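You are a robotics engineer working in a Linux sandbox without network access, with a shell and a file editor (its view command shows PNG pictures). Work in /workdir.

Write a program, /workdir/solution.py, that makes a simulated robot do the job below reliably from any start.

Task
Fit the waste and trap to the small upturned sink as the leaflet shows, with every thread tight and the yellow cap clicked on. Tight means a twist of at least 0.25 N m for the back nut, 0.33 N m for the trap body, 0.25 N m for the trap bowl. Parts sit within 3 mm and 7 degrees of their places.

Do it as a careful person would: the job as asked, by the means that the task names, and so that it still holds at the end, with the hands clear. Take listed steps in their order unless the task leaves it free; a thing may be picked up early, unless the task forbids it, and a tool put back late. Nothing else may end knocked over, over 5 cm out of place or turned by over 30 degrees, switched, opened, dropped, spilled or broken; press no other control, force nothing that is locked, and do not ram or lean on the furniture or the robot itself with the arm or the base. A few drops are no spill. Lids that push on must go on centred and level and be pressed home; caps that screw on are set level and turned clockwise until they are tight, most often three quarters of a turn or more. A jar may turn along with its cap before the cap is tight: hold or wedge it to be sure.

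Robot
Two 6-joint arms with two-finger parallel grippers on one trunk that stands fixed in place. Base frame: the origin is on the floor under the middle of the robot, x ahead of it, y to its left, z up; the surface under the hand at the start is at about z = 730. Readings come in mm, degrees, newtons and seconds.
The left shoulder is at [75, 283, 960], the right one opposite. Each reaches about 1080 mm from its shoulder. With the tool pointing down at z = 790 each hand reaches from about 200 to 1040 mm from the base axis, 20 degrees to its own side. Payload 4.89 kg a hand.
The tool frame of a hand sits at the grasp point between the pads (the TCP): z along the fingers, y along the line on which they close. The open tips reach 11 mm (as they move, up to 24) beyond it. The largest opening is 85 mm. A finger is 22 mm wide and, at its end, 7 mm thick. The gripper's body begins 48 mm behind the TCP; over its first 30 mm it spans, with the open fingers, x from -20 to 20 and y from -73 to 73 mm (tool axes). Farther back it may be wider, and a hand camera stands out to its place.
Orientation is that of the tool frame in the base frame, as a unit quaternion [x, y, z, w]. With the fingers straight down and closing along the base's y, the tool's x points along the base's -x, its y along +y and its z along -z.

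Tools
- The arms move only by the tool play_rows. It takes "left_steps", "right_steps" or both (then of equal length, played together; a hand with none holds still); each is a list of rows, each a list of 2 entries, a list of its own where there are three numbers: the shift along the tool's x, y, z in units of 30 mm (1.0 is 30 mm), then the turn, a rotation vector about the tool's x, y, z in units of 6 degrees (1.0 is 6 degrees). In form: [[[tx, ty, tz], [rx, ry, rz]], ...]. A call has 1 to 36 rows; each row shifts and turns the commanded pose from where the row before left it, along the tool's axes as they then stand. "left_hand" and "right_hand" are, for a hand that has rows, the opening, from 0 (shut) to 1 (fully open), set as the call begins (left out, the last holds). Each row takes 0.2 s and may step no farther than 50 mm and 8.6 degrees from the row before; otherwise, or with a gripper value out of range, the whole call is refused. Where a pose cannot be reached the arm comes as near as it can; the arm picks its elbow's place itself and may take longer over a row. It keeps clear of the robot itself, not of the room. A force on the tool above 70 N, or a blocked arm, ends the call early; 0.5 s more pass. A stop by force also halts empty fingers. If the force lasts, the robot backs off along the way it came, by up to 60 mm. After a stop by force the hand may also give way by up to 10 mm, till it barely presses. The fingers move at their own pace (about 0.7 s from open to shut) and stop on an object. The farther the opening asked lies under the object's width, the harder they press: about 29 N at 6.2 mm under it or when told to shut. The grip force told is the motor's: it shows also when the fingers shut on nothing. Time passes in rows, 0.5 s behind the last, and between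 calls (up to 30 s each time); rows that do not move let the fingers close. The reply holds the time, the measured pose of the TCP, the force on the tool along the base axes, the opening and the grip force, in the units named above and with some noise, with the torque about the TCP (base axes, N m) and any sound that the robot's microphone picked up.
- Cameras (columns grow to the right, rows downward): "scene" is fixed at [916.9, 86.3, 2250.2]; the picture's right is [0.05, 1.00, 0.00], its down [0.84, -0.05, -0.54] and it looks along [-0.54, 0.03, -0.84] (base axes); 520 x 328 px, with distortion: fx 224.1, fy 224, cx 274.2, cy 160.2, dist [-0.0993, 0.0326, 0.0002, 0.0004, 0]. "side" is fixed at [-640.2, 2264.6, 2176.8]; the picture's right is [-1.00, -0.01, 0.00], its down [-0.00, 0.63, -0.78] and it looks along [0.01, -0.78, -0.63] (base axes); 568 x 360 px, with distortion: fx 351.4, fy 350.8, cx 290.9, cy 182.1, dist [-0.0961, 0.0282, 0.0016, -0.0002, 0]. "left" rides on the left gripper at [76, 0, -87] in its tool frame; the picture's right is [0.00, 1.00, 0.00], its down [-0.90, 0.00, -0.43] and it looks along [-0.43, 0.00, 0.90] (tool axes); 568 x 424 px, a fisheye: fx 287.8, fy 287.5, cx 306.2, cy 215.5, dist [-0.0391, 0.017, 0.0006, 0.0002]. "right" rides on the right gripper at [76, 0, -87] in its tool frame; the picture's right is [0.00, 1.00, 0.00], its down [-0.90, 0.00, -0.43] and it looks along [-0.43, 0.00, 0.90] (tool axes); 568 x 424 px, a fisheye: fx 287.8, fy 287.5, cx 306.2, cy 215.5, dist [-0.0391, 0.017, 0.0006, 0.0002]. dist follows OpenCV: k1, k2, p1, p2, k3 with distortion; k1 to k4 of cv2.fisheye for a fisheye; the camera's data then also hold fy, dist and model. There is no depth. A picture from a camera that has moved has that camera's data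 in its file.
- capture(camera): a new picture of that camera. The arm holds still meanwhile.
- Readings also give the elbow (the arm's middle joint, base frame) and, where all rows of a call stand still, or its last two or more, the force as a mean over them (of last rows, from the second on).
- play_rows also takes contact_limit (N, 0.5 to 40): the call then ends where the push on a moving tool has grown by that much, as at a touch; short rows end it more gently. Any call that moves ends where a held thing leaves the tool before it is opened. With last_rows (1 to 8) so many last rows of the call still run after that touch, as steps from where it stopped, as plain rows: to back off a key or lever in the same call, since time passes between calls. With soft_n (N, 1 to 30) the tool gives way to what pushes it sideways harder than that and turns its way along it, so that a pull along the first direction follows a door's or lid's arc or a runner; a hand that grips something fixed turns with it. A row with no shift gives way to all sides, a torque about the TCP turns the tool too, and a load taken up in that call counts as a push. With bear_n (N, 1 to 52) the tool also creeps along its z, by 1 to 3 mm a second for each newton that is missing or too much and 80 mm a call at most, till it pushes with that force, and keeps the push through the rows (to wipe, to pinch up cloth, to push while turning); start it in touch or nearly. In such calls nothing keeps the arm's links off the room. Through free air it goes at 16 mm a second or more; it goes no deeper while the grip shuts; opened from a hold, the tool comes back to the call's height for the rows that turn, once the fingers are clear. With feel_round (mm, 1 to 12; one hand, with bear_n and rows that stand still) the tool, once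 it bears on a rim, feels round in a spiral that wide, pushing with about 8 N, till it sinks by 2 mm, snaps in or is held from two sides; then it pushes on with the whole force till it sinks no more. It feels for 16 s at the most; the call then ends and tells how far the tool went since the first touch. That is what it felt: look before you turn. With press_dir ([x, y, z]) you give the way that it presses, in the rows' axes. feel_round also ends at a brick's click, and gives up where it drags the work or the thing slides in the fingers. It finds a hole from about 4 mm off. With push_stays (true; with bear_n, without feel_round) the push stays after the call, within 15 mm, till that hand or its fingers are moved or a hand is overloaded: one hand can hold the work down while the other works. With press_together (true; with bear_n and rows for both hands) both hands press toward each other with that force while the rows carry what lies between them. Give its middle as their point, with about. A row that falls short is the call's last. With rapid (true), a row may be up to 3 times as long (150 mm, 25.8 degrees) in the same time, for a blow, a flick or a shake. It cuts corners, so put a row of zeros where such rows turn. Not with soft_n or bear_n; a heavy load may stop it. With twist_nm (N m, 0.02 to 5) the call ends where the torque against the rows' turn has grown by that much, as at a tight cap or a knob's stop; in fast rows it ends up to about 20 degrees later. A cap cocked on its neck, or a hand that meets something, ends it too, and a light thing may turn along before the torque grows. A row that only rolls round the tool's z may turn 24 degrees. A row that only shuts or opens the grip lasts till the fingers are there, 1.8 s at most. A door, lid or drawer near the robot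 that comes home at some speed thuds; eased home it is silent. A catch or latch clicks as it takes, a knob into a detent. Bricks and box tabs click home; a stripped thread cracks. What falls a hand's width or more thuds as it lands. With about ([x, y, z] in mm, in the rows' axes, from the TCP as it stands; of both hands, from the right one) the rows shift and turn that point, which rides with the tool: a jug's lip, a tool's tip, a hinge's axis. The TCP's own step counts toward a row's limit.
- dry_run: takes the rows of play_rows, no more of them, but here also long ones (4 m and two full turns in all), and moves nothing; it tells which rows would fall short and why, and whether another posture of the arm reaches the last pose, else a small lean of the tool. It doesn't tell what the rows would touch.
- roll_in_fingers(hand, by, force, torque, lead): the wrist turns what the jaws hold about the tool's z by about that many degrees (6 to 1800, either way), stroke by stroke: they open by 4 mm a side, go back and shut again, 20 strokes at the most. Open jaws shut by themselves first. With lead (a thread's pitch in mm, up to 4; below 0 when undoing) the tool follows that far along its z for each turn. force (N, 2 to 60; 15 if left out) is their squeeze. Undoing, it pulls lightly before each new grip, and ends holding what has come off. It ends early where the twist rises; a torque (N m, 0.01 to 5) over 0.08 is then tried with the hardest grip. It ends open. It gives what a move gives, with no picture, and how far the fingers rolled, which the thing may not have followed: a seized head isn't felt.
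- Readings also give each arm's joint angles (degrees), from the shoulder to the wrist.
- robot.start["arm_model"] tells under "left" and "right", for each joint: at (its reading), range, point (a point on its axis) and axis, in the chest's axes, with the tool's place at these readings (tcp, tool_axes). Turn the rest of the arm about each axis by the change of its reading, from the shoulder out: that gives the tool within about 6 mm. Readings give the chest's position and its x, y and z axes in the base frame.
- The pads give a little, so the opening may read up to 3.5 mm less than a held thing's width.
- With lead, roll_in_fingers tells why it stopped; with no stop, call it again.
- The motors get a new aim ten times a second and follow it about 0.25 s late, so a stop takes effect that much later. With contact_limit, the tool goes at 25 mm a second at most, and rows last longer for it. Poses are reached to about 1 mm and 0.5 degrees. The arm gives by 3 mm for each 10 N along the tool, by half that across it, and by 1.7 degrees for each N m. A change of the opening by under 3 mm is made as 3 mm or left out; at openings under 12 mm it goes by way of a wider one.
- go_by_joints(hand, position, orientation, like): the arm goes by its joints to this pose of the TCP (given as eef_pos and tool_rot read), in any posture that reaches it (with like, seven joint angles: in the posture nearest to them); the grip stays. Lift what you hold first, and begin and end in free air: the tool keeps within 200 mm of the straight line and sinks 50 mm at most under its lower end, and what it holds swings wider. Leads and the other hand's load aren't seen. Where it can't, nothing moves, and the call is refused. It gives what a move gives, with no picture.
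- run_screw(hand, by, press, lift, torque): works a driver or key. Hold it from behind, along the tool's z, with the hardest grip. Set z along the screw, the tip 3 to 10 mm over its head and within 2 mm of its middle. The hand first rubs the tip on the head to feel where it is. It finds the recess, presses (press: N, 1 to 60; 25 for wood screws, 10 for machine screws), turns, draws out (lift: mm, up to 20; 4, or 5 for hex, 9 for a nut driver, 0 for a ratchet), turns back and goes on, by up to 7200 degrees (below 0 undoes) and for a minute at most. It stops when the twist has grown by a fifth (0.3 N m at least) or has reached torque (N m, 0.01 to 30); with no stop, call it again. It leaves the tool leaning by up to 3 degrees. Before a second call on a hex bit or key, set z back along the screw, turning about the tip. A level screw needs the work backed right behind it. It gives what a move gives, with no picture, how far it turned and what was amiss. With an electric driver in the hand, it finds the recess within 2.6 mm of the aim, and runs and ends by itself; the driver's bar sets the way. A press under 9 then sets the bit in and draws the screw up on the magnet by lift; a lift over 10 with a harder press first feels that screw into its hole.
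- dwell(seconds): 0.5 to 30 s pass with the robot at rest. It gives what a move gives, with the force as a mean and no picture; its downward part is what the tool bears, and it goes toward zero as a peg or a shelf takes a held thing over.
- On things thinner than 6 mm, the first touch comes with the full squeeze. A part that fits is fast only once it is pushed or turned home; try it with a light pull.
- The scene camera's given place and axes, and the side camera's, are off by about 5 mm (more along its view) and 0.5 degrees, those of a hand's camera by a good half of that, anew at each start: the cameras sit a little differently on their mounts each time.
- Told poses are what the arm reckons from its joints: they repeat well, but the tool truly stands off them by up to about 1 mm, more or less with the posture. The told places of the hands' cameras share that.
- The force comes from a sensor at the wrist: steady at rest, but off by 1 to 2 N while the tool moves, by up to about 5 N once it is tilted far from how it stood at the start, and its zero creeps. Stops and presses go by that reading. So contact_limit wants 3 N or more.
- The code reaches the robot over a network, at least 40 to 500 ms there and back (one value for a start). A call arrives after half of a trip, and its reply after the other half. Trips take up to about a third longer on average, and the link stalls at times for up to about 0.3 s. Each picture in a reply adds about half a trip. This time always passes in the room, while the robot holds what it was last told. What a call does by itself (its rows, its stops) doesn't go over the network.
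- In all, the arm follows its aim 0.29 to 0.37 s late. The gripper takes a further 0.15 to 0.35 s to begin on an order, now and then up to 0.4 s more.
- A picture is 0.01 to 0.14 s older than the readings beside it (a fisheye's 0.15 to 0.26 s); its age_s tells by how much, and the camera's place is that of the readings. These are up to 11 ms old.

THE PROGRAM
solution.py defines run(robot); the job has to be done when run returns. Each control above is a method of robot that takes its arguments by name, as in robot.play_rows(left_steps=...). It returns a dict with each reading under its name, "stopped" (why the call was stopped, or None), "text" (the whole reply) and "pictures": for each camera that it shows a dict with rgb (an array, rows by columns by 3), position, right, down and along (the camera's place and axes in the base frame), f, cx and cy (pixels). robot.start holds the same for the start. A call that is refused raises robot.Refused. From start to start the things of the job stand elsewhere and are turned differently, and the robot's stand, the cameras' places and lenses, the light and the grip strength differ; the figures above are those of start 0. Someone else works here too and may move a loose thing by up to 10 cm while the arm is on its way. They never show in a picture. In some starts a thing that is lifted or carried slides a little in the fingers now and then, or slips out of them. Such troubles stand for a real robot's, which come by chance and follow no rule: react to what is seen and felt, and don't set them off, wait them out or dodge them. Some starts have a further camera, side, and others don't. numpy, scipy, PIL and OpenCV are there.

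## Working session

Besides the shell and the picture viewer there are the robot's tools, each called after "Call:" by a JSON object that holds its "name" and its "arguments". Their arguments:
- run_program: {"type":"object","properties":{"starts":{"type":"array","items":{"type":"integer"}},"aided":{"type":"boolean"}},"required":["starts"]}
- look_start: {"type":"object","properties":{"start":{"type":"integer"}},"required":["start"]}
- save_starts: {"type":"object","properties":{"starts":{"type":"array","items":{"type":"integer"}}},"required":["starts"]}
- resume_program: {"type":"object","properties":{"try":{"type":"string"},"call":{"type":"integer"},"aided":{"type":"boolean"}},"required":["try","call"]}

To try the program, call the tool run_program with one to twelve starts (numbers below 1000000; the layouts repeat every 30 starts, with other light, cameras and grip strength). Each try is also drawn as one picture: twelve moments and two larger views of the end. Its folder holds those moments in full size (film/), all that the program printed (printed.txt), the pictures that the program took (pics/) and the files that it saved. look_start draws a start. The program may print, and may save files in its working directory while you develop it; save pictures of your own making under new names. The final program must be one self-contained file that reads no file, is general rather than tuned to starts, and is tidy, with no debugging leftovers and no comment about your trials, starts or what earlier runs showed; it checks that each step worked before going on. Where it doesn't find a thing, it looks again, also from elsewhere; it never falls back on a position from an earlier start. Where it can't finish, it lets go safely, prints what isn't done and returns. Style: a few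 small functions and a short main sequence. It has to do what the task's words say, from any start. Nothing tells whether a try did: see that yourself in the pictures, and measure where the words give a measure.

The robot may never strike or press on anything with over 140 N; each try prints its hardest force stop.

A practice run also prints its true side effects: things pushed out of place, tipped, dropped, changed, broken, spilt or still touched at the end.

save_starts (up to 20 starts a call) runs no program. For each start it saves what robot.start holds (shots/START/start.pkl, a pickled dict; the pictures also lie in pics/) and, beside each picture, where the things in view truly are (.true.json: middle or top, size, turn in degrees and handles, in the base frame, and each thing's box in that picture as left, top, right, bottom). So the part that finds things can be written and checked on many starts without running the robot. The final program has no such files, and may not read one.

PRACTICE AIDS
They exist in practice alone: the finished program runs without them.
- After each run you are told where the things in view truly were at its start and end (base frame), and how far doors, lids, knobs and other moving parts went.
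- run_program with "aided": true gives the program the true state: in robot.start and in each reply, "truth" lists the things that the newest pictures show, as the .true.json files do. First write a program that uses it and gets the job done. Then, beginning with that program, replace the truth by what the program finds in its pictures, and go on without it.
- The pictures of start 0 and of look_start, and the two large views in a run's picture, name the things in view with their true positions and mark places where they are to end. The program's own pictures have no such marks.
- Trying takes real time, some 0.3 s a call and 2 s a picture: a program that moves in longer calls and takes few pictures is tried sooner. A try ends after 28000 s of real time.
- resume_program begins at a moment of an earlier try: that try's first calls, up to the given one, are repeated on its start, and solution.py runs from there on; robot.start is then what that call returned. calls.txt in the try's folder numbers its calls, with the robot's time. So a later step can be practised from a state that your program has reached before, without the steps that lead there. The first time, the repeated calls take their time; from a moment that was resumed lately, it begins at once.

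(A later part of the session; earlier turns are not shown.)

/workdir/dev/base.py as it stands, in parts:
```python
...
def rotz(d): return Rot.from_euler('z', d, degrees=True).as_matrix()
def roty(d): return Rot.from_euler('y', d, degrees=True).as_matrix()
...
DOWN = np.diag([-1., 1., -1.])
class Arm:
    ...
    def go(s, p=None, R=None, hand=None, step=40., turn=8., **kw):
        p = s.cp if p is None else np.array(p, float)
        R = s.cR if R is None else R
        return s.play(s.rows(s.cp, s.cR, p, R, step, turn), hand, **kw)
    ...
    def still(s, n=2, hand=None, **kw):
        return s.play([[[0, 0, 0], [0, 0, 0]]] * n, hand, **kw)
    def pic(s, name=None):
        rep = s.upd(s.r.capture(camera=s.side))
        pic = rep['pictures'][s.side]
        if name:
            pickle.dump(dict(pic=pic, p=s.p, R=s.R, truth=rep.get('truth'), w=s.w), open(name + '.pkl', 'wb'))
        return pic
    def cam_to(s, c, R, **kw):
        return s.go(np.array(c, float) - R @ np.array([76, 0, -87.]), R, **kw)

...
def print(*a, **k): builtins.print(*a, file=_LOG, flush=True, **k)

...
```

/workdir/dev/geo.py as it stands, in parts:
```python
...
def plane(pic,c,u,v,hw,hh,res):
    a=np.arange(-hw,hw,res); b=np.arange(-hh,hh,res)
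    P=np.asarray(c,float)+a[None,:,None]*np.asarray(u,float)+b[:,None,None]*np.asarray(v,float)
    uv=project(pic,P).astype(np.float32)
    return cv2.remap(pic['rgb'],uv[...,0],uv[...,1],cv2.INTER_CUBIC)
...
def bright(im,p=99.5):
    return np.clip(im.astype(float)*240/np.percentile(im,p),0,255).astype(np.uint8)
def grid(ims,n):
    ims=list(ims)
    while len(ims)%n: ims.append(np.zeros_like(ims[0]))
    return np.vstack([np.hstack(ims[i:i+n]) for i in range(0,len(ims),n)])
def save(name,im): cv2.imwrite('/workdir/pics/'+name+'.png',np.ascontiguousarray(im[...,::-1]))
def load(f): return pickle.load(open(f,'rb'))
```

View /workdir/pics/a.png

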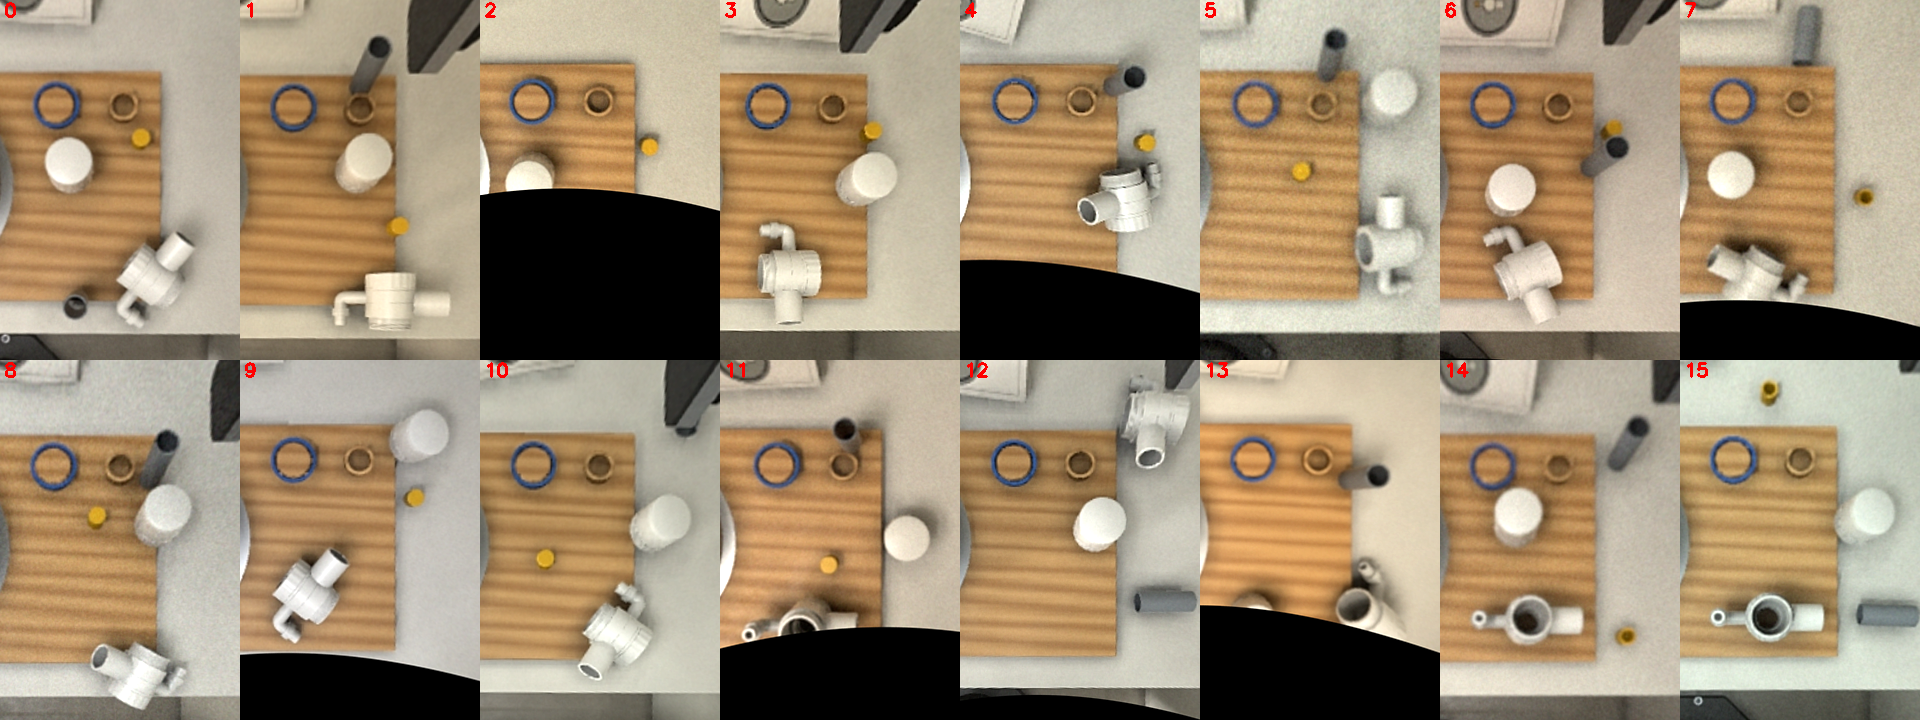

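View /workdir/pics/b.png

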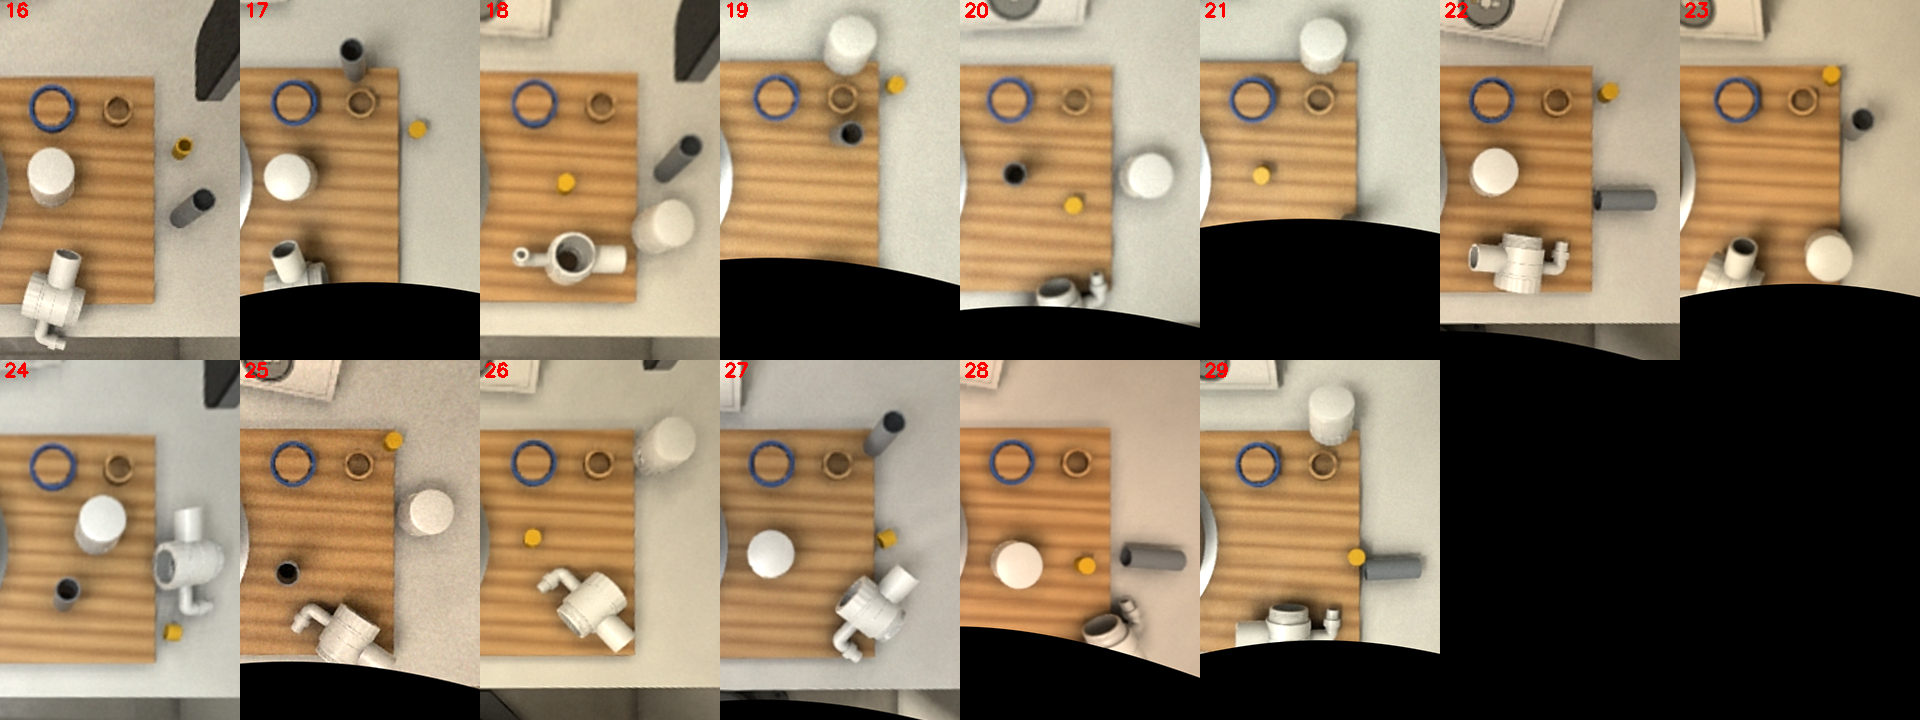

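```bash
cd /workdir; python3 - <<'E'
import pickle
s=pickle.load(open('shots/0/start.pkl','rb'))
m=s['arm_model']; print(m.keys())
for k,v in m['left'].items(): print(k, v)
print({k:v for k,v in s.items() if k in('chest position','chest axes')})
print([ (j['at'],j['axis'],j['range']) for j in m['right']['joints']] if 'joints' in m['right'] else '')
import numpy as np
print(np.round([[*pickle.load(open(f'shots/{n}/start.pkl','rb'))['chest position']] for n in range(30)],1).ptp(0) if hasattr(np.ndarray,'ptp') else '')
E
cat > dev/e17.py <<'E'
def run(robot):
    st = dict(robot.start)
    L, R = Arm(robot, 'left', st), Arm(robot, 'right', st)
    c = np.array([520., -100, 1080])
    R.go(c, rotz(90) @ DOWN)
    L.go(L.cp + [0, 60, 60])
    Rt = rotz(-90) @ roty(25.5 - 90) @ DOWN
    L.cam_to(c + [0, 300, 50], Rt); L.still(2)
    def shot(n):
        pic = L.pic(); pickle.dump(dict(pic=pic, p=R.p, R=R.R, w=R.w), open(n + '.pkl', 'wb'))
    for w in (85, 55, 25, 0):
        R.still(2, hand=w); shot(f'front{w}'); R.pic(f'own{w}')
    R.go(c, DOWN); R.still(2, hand=55); shot('side')
    R.go(c - [0, 0, 120], DOWN); shot('wrist')
E
cat dev/base.py dev/e17.py > solution.py
```

```text
dict_keys(['left', 'right'])
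at [-6.22, 19.34, 0.0, 80.3, 99.59, 89.99, -6.23]
range [[-170.0, 170.0], [-95.0, 112.0], [0.0, 0.0], [2.0, 164.0], [-66.0, 273.0], [-170.0, 170.0], [-175.0, 175.0]]
point [[60.0, 420.0, 0.0], [75.0, 282.8, 0.0], [75.0, 282.8, 0.0], [200.7, 428.3, 401.0], [584.9, 470.2, 335.4], [598.6, 343.9, 335.4], [698.0, 354.7, 235.3]]
axis [[0.0, 0.0, -1.0], [-0.1083, 0.9941, 0.0], [0.0, 0.0, 0.0], [-0.1083, 0.9941, 0.0], [0.1083, -0.9941, 0.0], [0.9941, 0.1083, -0.0008], [0.0008, 0.0002, 1.0]]
slides [False, False, False, False, False, False, False]
tcp [697.8, 354.7, 93.2]
tool_axes [[-1.0, 0.0003, 0.0008], [0.0003, 1.0, -0.0002], [-0.0008, -0.0002, -1.0]]
{'chest position': [0.1, -0.0, 959.9], 'chest axes': [[1.0, 0.0, 0.0], [0.0, 1.0, 0.0], [0.0, 0.0, 1.0]]}
Traceback (most recent call last):
  File "<stdin>", line 8, in <module>
AttributeError: `ptp` was removed from the ndarray class in NumPy 2.0. Use np.ptp(arr, ...) instead.
```

Call:
{"name": "run_program", "arguments": {"starts": [11], "aided": true}}

```text
start 11: the program ran to its end; ended at 23 s after 21 calls; force stops 0; side effects: none; picture: runs/028_start11/film.png
truly, at the start (base frame, mm): rubber washer middle [320.0, 70.0, 751.0], turned -90.0 degrees; overflow collar middle [431.0, 70.0, 751.0], turned 0.0 degrees; rubber washer middle [320.0, 155.0, 751.0], turned -90.0 degrees; tail seal middle [567.0, 50.0, 745.0], turned 115.0 degrees; dip tube middle [552.0, -394.0, 775.0], turned 59.0 degrees; trap seal middle [520.0, -300.0, 751.0], turned -90.0 degrees; back nut middle [447.0, 163.0, 747.0], turned 38.0 degrees; trap body middle [320.0, -340.0, 773.0], turned -90.0 degrees; trap bowl middle [428.0, -466.0, 754.0], turned 8.0 degrees; blanking cap middle [393.0, -368.0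, 749.0], turned -65.0 degrees; small upturned sink middle [420.0, -115.0, 811.0], turned -90.0 degrees; wooden parts board middle [420.0, -115.0, 742.0], turned -90.0 degrees; waste leaflet middle [714.0, -139.0, 863.0], turned -87.0 degrees
truly, at the end (base frame, mm): rubber washer middle [320.0, 70.0, 751.0], turned -90.0 degrees; overflow collar middle [431.0, 70.0, 751.0], turned 0.0 degrees; rubber washer middle [320.0, 155.0, 751.0], turned -90.0 degrees; tail seal middle [567.0, 50.0, 745.0], turned 115.0 degrees; dip tube middle [552.0, -394.0, 775.0], turned 59.0 degrees; trap seal middle [520.0, -300.0, 751.0], turned -90.0 degrees; back nut middle [447.0, 163.0, 747.0], turned 38.0 degrees; trap body middle [320.0, -340.0, 773.0], turned -90.0 degrees; trap bowl middle [428.0, -466.0, 754.0], turned 8.0 degrees; blanking cap middle [393.0, -368.0, 749.0], turned -65.0 degrees; small upturned sink middle [420.0, -115.0, 811.0], turned -90.0 degrees; waste leaflet middle [714.0, -139.0, 863.0], turned -87.0 degrees; wooden parts board middle [420.0, -115.0, 742.0], turned -90.0 degrees
```

```bash
cd /workdir; cat > /tmp/v.py <<'E'
import sys,glob; sys.path.insert(0,'dev')
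from geo import *
ims=[]
def gr(im,y0,z0,res):
    im=np.ascontiguousarray(im)
    for y in range(-120,121,20):
        x=int((y+y0)/res); cv2.line(im,(x,0),(x,im.shape[0]),(255,0,0) if y else (0,255,0),1) if y%40==0 else None
    for z in range(-240,41,40):
        r=int((z+z0)/res); cv2.line(im,(0,r),(im.shape[1],r),(255,0,0) if z else (0,255,0),1); cv2.putText(im,str(z),(2,r-2),0,0.4,(255,255,0),1)
    return im
for n in ['front85','front55','front25','side']:
    d=load(f'runs/028_start11/{n}.pkl'); R=d['R']
    u=R[:,1] if n!='side' else R[:,0]
    im=plane(d['pic'],d['p']+R[:,2]*-70,u,R[:,2],120,110,0.5)
    im=(255*(bright(im)/255.)**0.6).astype(np.uint8)
    ims.append(gr(im,120,180,0.5))
save('a',grid(ims,4))
ims=[(255*(bright(load(f'runs/028_start11/{n}.pkl')['pic']['rgb'])/255.)**0.6).astype(np.uint8) for n in ['own85','own55','own25','own0','side','wrist']]
save('b',grid(ims,3))
E
python3 /tmp/v.py
```

```text
(no output)
```

View /workdir/pics/a.png

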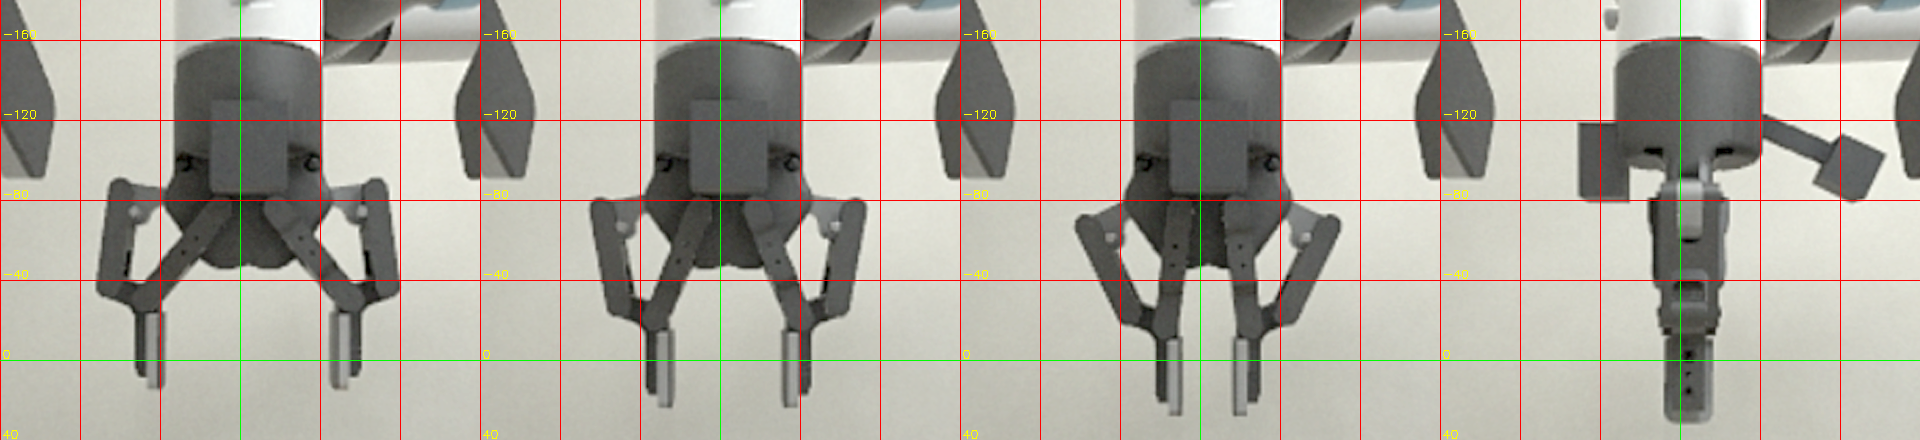

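View /workdir/pics/b.png

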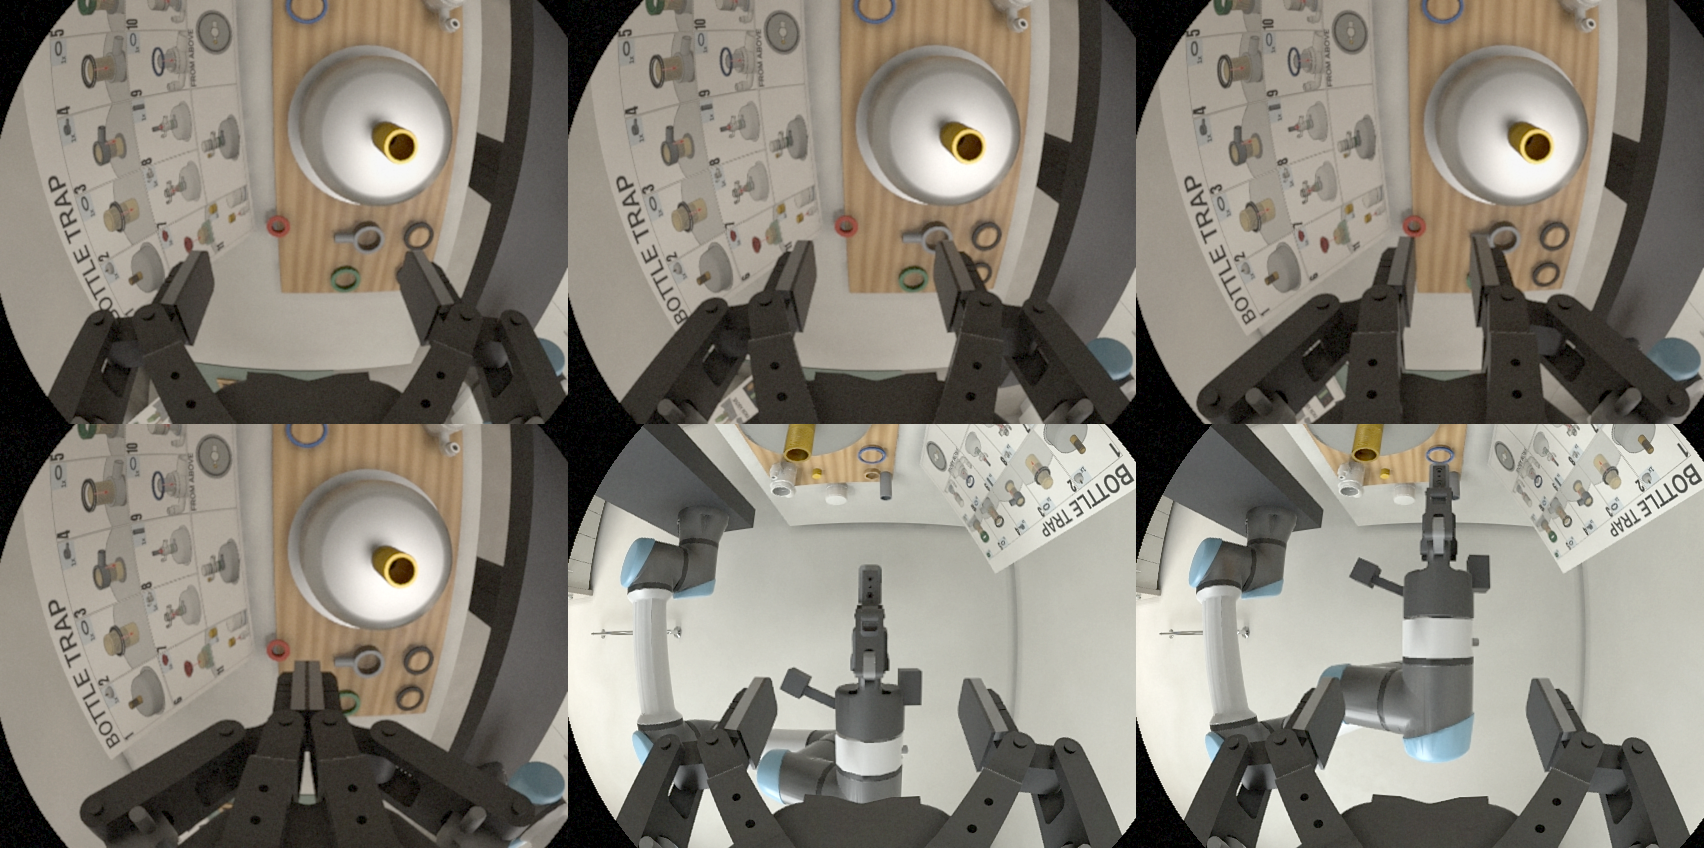

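```bash
cd /workdir; cat > /tmp/v.py <<'E'
import sys,glob,json,pickle; sys.path.insert(0,'dev')
from geo import *
ims=[]
for n in range(30):
    s=pickle.load(open(f'shots/{n}/start.pkl','rb'))
    pic=s['pictures']['scene']
    im=plane(pic,[600,0,730],[0,-1,0],[-1,0,0],1200,750,7.5)
    im=np.ascontiguousarray(bright(im,99)); cv2.putText(im,str(n),(4,16),0,0.6,(255,0,0),2)
    for y in (-700,-500,500,700): x=int((1200-y)/7.5); cv2.line(im,(x,0),(x,12),(0,255,0),1); cv2.line(im,(x,188),(x,200),(0,255,0),1)
    ims.append(im)
save('a',grid(ims,6))
E
python3 /tmp/v.py
```

```text
(no output)
```

View /workdir/pics/a.png

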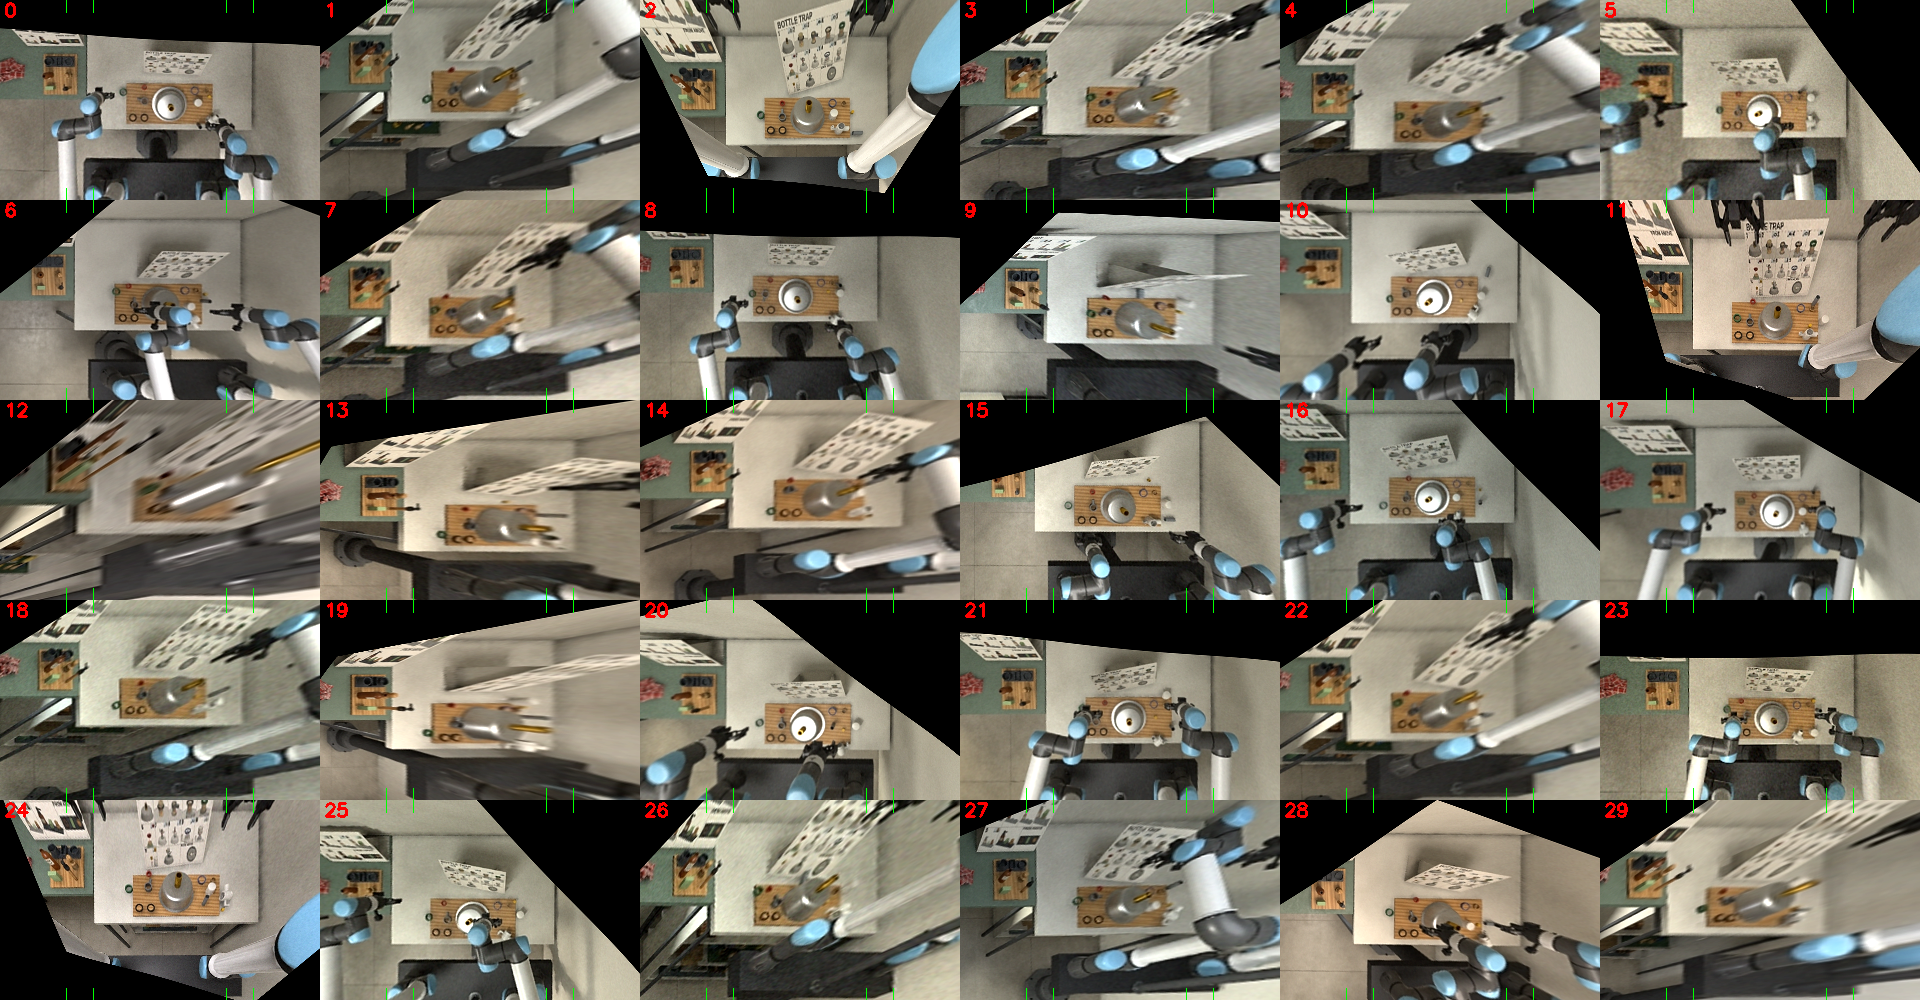

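```bash
cd /workdir; df -h . | tail -1; du -sh runs shots; ls runs/028_start11/pics | head; cat runs/028_start11/pics/$(ls runs/028_start11/pics | grep json | grep -v true | sed -n 5p) | tr -d ' \n'; echo
mkdir -p src; cat > src/a_pose.py <<'E'
"""Fit the waste and the bottle trap to the upturned sink, in the order of the leaflet.

Lengths are in mm and angles in degrees. A pose is a 4 x 4 matrix in the base frame.
"""
import math
from dataclasses import dataclass, field
from itertools import product

import cv2
import numpy as np
from numpy.linalg import inv, norm
from scipy.spatial.transform import Rotation

X, Y, Z = np.eye(3)
DOWN = np.diag([-1.0, 1.0, -1.0, 1.0])


class Trouble(Exception):
    """A step did not go as meant and has to be looked at afresh."""


# ---------------------------------------------------------------- poses

def shift(vector):
    pose = np.eye(4)
    pose[:3, 3] = vector
    return pose


def turn(axis, angle, about=np.zeros(3)):
    pose = np.eye(4)
    pose[:3, :3] = cv2.Rodrigues(np.radians(angle) * np.asarray(axis, float))[0]
    pose[:3, 3] = about - pose[:3, :3] @ about
    return pose


def moved(pose, points):
    return points @ pose[:3, :3].T + pose[:3, 3]


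def unit(vectors):
    return vectors / (norm(vectors, axis=-1, keepdims=True) + 1e-12)


def rotation_vector(pose):
    return Rotation.from_matrix(pose[:3, :3]).as_rotvec(degrees=True)


def angle_between(a, b):
    return math.degrees(math.atan2(norm(np.cross(a, b)), a @ b))


def aligning(a, b, about=np.zeros(3)):
    """The shortest turn that takes the direction a to b."""
    axis = np.cross(a, b)
    return turn(unit(axis) if norm(axis) > 1e-9 else X, angle_between(a, b), about)


def heading(pose):
    """The turn about the vertical that is left once the pose is stood upright."""
    level = aligning(pose[:3, 2], Z) @ pose
    return math.degrees(math.atan2(level[1, 0], level[0, 0]))


def wrapped(angle):
    return (angle + 180) % 360 - 180


def hand_down(point, yaw):
    return shift(point) @ turn(Z, yaw) @ DOWN


E
cat > src/d_arm.py <<'E'
# ---------------------------------------------------------------- arms

STILL = [[0, 0, 0], [0, 0, 0]]
WRIST_RANGE = 168


class Arm:
    """One arm: its readings, its kinematics and its moves."""

    def __init__(self, robot, side):
        self.robot, self.side = robot, side
        self.outward = 1 if side == "left" else -1
        self.model = {key: np.array(value) for key, value in robot.start["arm_model"][side].items()}
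        self.chest = shift(robot.start["chest position"])
        self.mount = np.eye(4)
        self.read(robot.start)
        self.aim = self.pose

    def read(self, reply):
        self.pose = shift(reply[self.side + "_eef_pos"])
        self.pose[:3, :3] = Rotation.from_quat(reply[self.side + "_tool_rot"]).as_matrix()
        self.force = np.array(reply[self.side + "_ft_force"])
        self.torque = np.array(reply[self.side + "_ft_torque"])
        self.width = reply[self.side + "_grip_width"]
        self.squeeze = reply[self.side + "_grasp_force"]
        self.joints = np.array(reply[self.side + "_joint angles"])
        self.text = reply["text"]

    def chain(self, joints):
        """The tool's pose, and a point on each joint with its axis, at these joint angles."""
        link, points, axes = self.chest, [], []
        for point, axis, change in zip(self.model["point"], self.model["axis"], joints - self.model["at"]):
            points.append(moved(link, point))
            axes.append(link[:3, :3] @ axis)
            link = link @ turn(axis, change, point)
        tool = shift(self.model["tcp"])
        tool[:3, :3] = self.model["tool_axes"].T
        return link @ tool, np.array(points), np.array(axes)

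    def solve(self, goal):
        """The joint angles that reach a pose, or None."""
        joints = self.model["at"].copy()
        for _ in range(40):
            tool, points, axes = self.chain(joints)
            spin = np.radians(rotation_vector(goal @ inv(tool)))
            error = np.r_[(goal[:3, 3] - tool[:3, 3]) / 300, spin]
            if norm(error) < 2e-3:
                joints[6] = wrapped(joints[6])
                low, high = self.model["range"][:6].T
                inside = np.all((joints[:6] >= np.minimum(low + 4, 0)) & (joints[:6] <= np.maximum(high - 4, 0)))
                return joints if inside and joints[3] > 20 and abs(joints[6]) < WRIST_RANGE else None
            jacobian = np.hstack([np.cross(axes, tool[:3, 3] - points) / 300, axes]).T
            step = np.degrees(np.linalg.solve(jacobian.T @ jacobian + 1e-3 * np.eye(7), jacobian.T @ error))
            step[:6] /= max(1, abs(step[:6]).max() / 20)
            joints += step
        return None

    def play(self, rows, opening=None, **options):
        """Play rows and tell whether a limit ended them. The aim follows what was commanded."""
        for first in range(0, len(rows), 36):
            call = {self.side + "_steps": rows[first:first + 36], **options}
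            if opening is not None and first == 0:
                call[self.side + "_hand"] = float(np.clip(opening / 85, 0, 1))
            reply = self.robot.play_rows(**call)
            self.read(reply)
            if reply["stopped"] or "bear_n" in options:
                self.aim = self.pose
            if reply["stopped"]:
                return reply["stopped"]
            if "bear_n" not in options:
                for step, spin in rows[first:first + 36]:
                    self.aim = self.aim @ shift(np.multiply(step, 30)) @ turn(spin, 6)
        if norm(self.force) < 3:
            spin = rotation_vector(self.pose @ inv(self.aim))
            self.aim = shift((self.pose - self.aim)[:3, 3] / 2) @ turn(spin, 0.4, self.aim[:3, 3]) @ self.aim
        return None

    def rows(self, start, goal, stride=45.0, wrist=None):
        """Rows along the straight line; wrist is about how far the last joint has to turn."""
        swing = aligning(Z, (inv(start) @ goal)[:3, 2])
        roll = heading(inv(start) @ goal)
        if wrist is not None:
            roll += 360 * round((wrist * -self.model["axis"][6][2] * -1 - roll) / 360)
        lean, way = rotation_vector(swing), (goal - start)[:3, 3]
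        count = max(1, math.ceil(max(norm(way) / stride, (norm(lean) + abs(roll)) / 8.2)))
        rows, last = [], start
        for part in np.arange(1, count + 1) / count:
            pose = shift(way * part) @ start @ turn(lean, part) @ turn(Z, roll * part)
            step = inv(last) @ pose
            rows.append([(step[:3, 3] / 30).tolist(), (rotation_vector(step) / 6).tolist()])
            last = pose
        return rows
E
python3 - <<'E'
import pickle
s=pickle.load(open('/workdir/shots/0/start.pkl','rb'))
for k,v in s['arm_model']['right'].items(): print(k,v)
E
```

```text
/dev/vda        252G  1.9G   80G   3% /
321M	runs
109M	shots
000_left.json
000_left.png
000_right.json
000_right.png
000_scene.json
000_scene.png
000_side.json
000_side.png
007_left.json
007_left.png
{"position":[519.7,199.6,1129.4],"right":[1.0,0.0034,0.0019],"down":[-0.0019,-0.0022,1.0],"along":[0.0034,-1.0,-0.0022],"f":287.8,"cx":306.2,"cy":215.5,"fy":287.5,"dist":[-0.0391,0.017,0.0006,0.0002],"model":"fisheye","age_s":0.22}
at [-1.17, -1.14, 0.0, 98.01, 96.82, 90.0, -1.14]
range [[-170.0, 170.0], [-95.0, 112.0], [0.0, 0.0], [2.0, 164.0], [-66.0, 273.0], [-170.0, 170.0], [-175.0, 175.0]]
point [[60.0, -420.0, 0.0], [62.8, -282.0, 0.0], [62.8, -282.0, 0.0], [51.7, -412.8, 424.9], [440.8, -420.8, 378.0], [443.4, -293.8, 378.0], [543.3, -295.8, 278.0]]
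axis [[0.0, 0.0, 1.0], [0.0203, 0.9998, 0.0], [0.0, 0.0, 0.0], [0.0203, 0.9998, 0.0], [-0.0203, -0.9998, 0.0], [-0.9998, 0.0203, 0.0007], [-0.0007, 0.0, -1.0]]
slides [False, False, False, False, False, False, False]
tcp [543.2, -295.8, 135.9]
tool_axes [[-1.0, 0.0005, 0.0007], [0.0005, 1.0, 0.0], [-0.0007, 0.0, -1.0]]
```

```bash
cd /workdir && ls && ls src dev runs | head -100 && cat src/a_pose.py && cat src/d_arm.py
```

```text
dev
lastlog.sh
pics
runs
shots
solution.py
src
start0
tab.py
tab.txt
tab2.py
dev:
base.py
e1.py
e10.py
e11.py
e12.py
e13.py
e14.py
e15.py
e16.py
e17.py
e2.py
e3.py
e4.py
e5.py
e6.py
e7.py
e8.py
e9.py
geo.py

runs:
002_start1
004_start7
005_start9
006_start11
007_start11
008_start11
009_start11
010_start11
010_start3
010_start5
010_start8
011_start11
012_start11
013_start11
014_start11
015_start11
016_start11
017_start11
018_start11
019_start11
020_start11
021_start11
022_start11
023_start11
024_start11
025_start11
026_start11
027_start11
028_start11

src:
a_pose.py
d_arm.py
"""Fit the waste and the bottle trap to the upturned sink, in the order of the leaflet.

Lengths are in mm and angles in degrees. A pose is a 4 x 4 matrix in the base frame.
"""
import math
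from dataclasses import dataclass, field
from itertools import product

import cv2
import numpy as np
from numpy.linalg import inv, norm
from scipy.spatial.transform import Rotation

X, Y, Z = np.eye(3)
DOWN = np.diag([-1.0, 1.0, -1.0, 1.0])


class Trouble(Exception):
    """A step did not go as meant and has to be looked at afresh."""


# ---------------------------------------------------------------- poses

def shift(vector):
    pose = np.eye(4)
    pose[:3, 3] = vector
    return pose


def turn(axis, angle, about=np.zeros(3)):
    pose = np.eye(4)
    pose[:3, :3] = cv2.Rodrigues(np.radians(angle) * np.asarray(axis, float))[0]
    pose[:3, 3] = about - pose[:3, :3] @ about
    return pose


def moved(pose, points):
    return points @ pose[:3, :3].T + pose[:3, 3]


def unit(vectors):
    return vectors / (norm(vectors, axis=-1, keepdims=True) + 1e-12)


def rotation_vector(pose):
    return Rotation.from_matrix(pose[:3, :3]).as_rotvec(degrees=True)


def angle_between(a, b):
    return math.degrees(math.atan2(norm(np.cross(a, b)), a @ b))


def aligning(a, b, about=np.zeros(3)):
    """The shortest turn that takes the direction a to b."""
    axis = np.cross(a, b)
    return turn(unit(axis) if norm(axis) > 1e-9 else X, angle_between(a, b), about)


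def heading(pose):
    """The turn about the vertical that is left once the pose is stood upright."""
    level = aligning(pose[:3, 2], Z) @ pose
    return math.degrees(math.atan2(level[1, 0], level[0, 0]))


def wrapped(angle):
    return (angle + 180) % 360 - 180


def hand_down(point, yaw):
    return shift(point) @ turn(Z, yaw) @ DOWN


# ---------------------------------------------------------------- arms

STILL = [[0, 0, 0], [0, 0, 0]]
WRIST_RANGE = 168


class Arm:
    """One arm: its readings, its kinematics and its moves."""

    def __init__(self, robot, side):
        self.robot, self.side = robot, side
        self.outward = 1 if side == "left" else -1
        self.model = {key: np.array(value) for key, value in robot.start["arm_model"][side].items()}
        self.chest = shift(robot.start["chest position"])
        self.mount = np.eye(4)
        self.read(robot.start)
        self.aim = self.pose

    def read(self, reply):
        self.pose = shift(reply[self.side + "_eef_pos"])
        self.pose[:3, :3] = Rotation.from_quat(reply[self.side + "_tool_rot"]).as_matrix()
        self.force = np.array(reply[self.side + "_ft_force"])
        self.torque = np.array(reply[self.side + "_ft_torque"])
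        self.width = reply[self.side + "_grip_width"]
        self.squeeze = reply[self.side + "_grasp_force"]
        self.joints = np.array(reply[self.side + "_joint angles"])
        self.text = reply["text"]

    def chain(self, joints):
        """The tool's pose, and a point on each joint with its axis, at these joint angles."""
        link, points, axes = self.chest, [], []
        for point, axis, change in zip(self.model["point"], self.model["axis"], joints - self.model["at"]):
            points.append(moved(link, point))
            axes.append(link[:3, :3] @ axis)
            link = link @ turn(axis, change, point)
        tool = shift(self.model["tcp"])
        tool[:3, :3] = self.model["tool_axes"].T
        return link @ tool, np.array(points), np.array(axes)

    def solve(self, goal):
        """The joint angles that reach a pose, or None."""
        joints = self.model["at"].copy()
        for _ in range(40):
            tool, points, axes = self.chain(joints)
            spin = np.radians(rotation_vector(goal @ inv(tool)))
            error = np.r_[(goal[:3, 3] - tool[:3, 3]) / 300, spin]
            if norm(error) < 2e-3:
                joints[6] = wrapped(joints[6])
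                low, high = self.model["range"][:6].T
                inside = np.all((joints[:6] >= np.minimum(low + 4, 0)) & (joints[:6] <= np.maximum(high - 4, 0)))
                return joints if inside and joints[3] > 20 and abs(joints[6]) < WRIST_RANGE else None
            jacobian = np.hstack([np.cross(axes, tool[:3, 3] - points) / 300, axes]).T
            step = np.degrees(np.linalg.solve(jacobian.T @ jacobian + 1e-3 * np.eye(7), jacobian.T @ error))
            step[:6] /= max(1, abs(step[:6]).max() / 20)
            joints += step
        return None

    def play(self, rows, opening=None, **options):
        """Play rows and tell whether a limit ended them. The aim follows what was commanded."""
        for first in range(0, len(rows), 36):
            call = {self.side + "_steps": rows[first:first + 36], **options}
            if opening is not None and first == 0:
                call[self.side + "_hand"] = float(np.clip(opening / 85, 0, 1))
            reply = self.robot.play_rows(**call)
            self.read(reply)
            if reply["stopped"] or "bear_n" in options:
                self.aim = self.pose
            if reply["stopped"]:
                return reply["stopped"]
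            if "bear_n" not in options:
                for step, spin in rows[first:first + 36]:
                    self.aim = self.aim @ shift(np.multiply(step, 30)) @ turn(spin, 6)
        if norm(self.force) < 3:
            spin = rotation_vector(self.pose @ inv(self.aim))
            self.aim = shift((self.pose - self.aim)[:3, 3] / 2) @ turn(spin, 0.4, self.aim[:3, 3]) @ self.aim
        return None

    def rows(self, start, goal, stride=45.0, wrist=None):
        """Rows along the straight line; wrist is about how far the last joint has to turn."""
        swing = aligning(Z, (inv(start) @ goal)[:3, 2])
        roll = heading(inv(start) @ goal)
        if wrist is not None:
            roll += 360 * round((wrist * -self.model["axis"][6][2] * -1 - roll) / 360)
        lean, way = rotation_vector(swing), (goal - start)[:3, 3]
        count = max(1, math.ceil(max(norm(way) / stride, (norm(lean) + abs(roll)) / 8.2)))
        rows, last = [], start
        for part in np.arange(1, count + 1) / count:
            pose = shift(way * part) @ start @ turn(lean, part) @ turn(Z, roll * part)
            step = inv(last) @ pose
            rows.append([(step[:3, 3] / 30).tolist(), (rotation_vector(step) / 6).tolist()])
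            last = pose
        return rows
```

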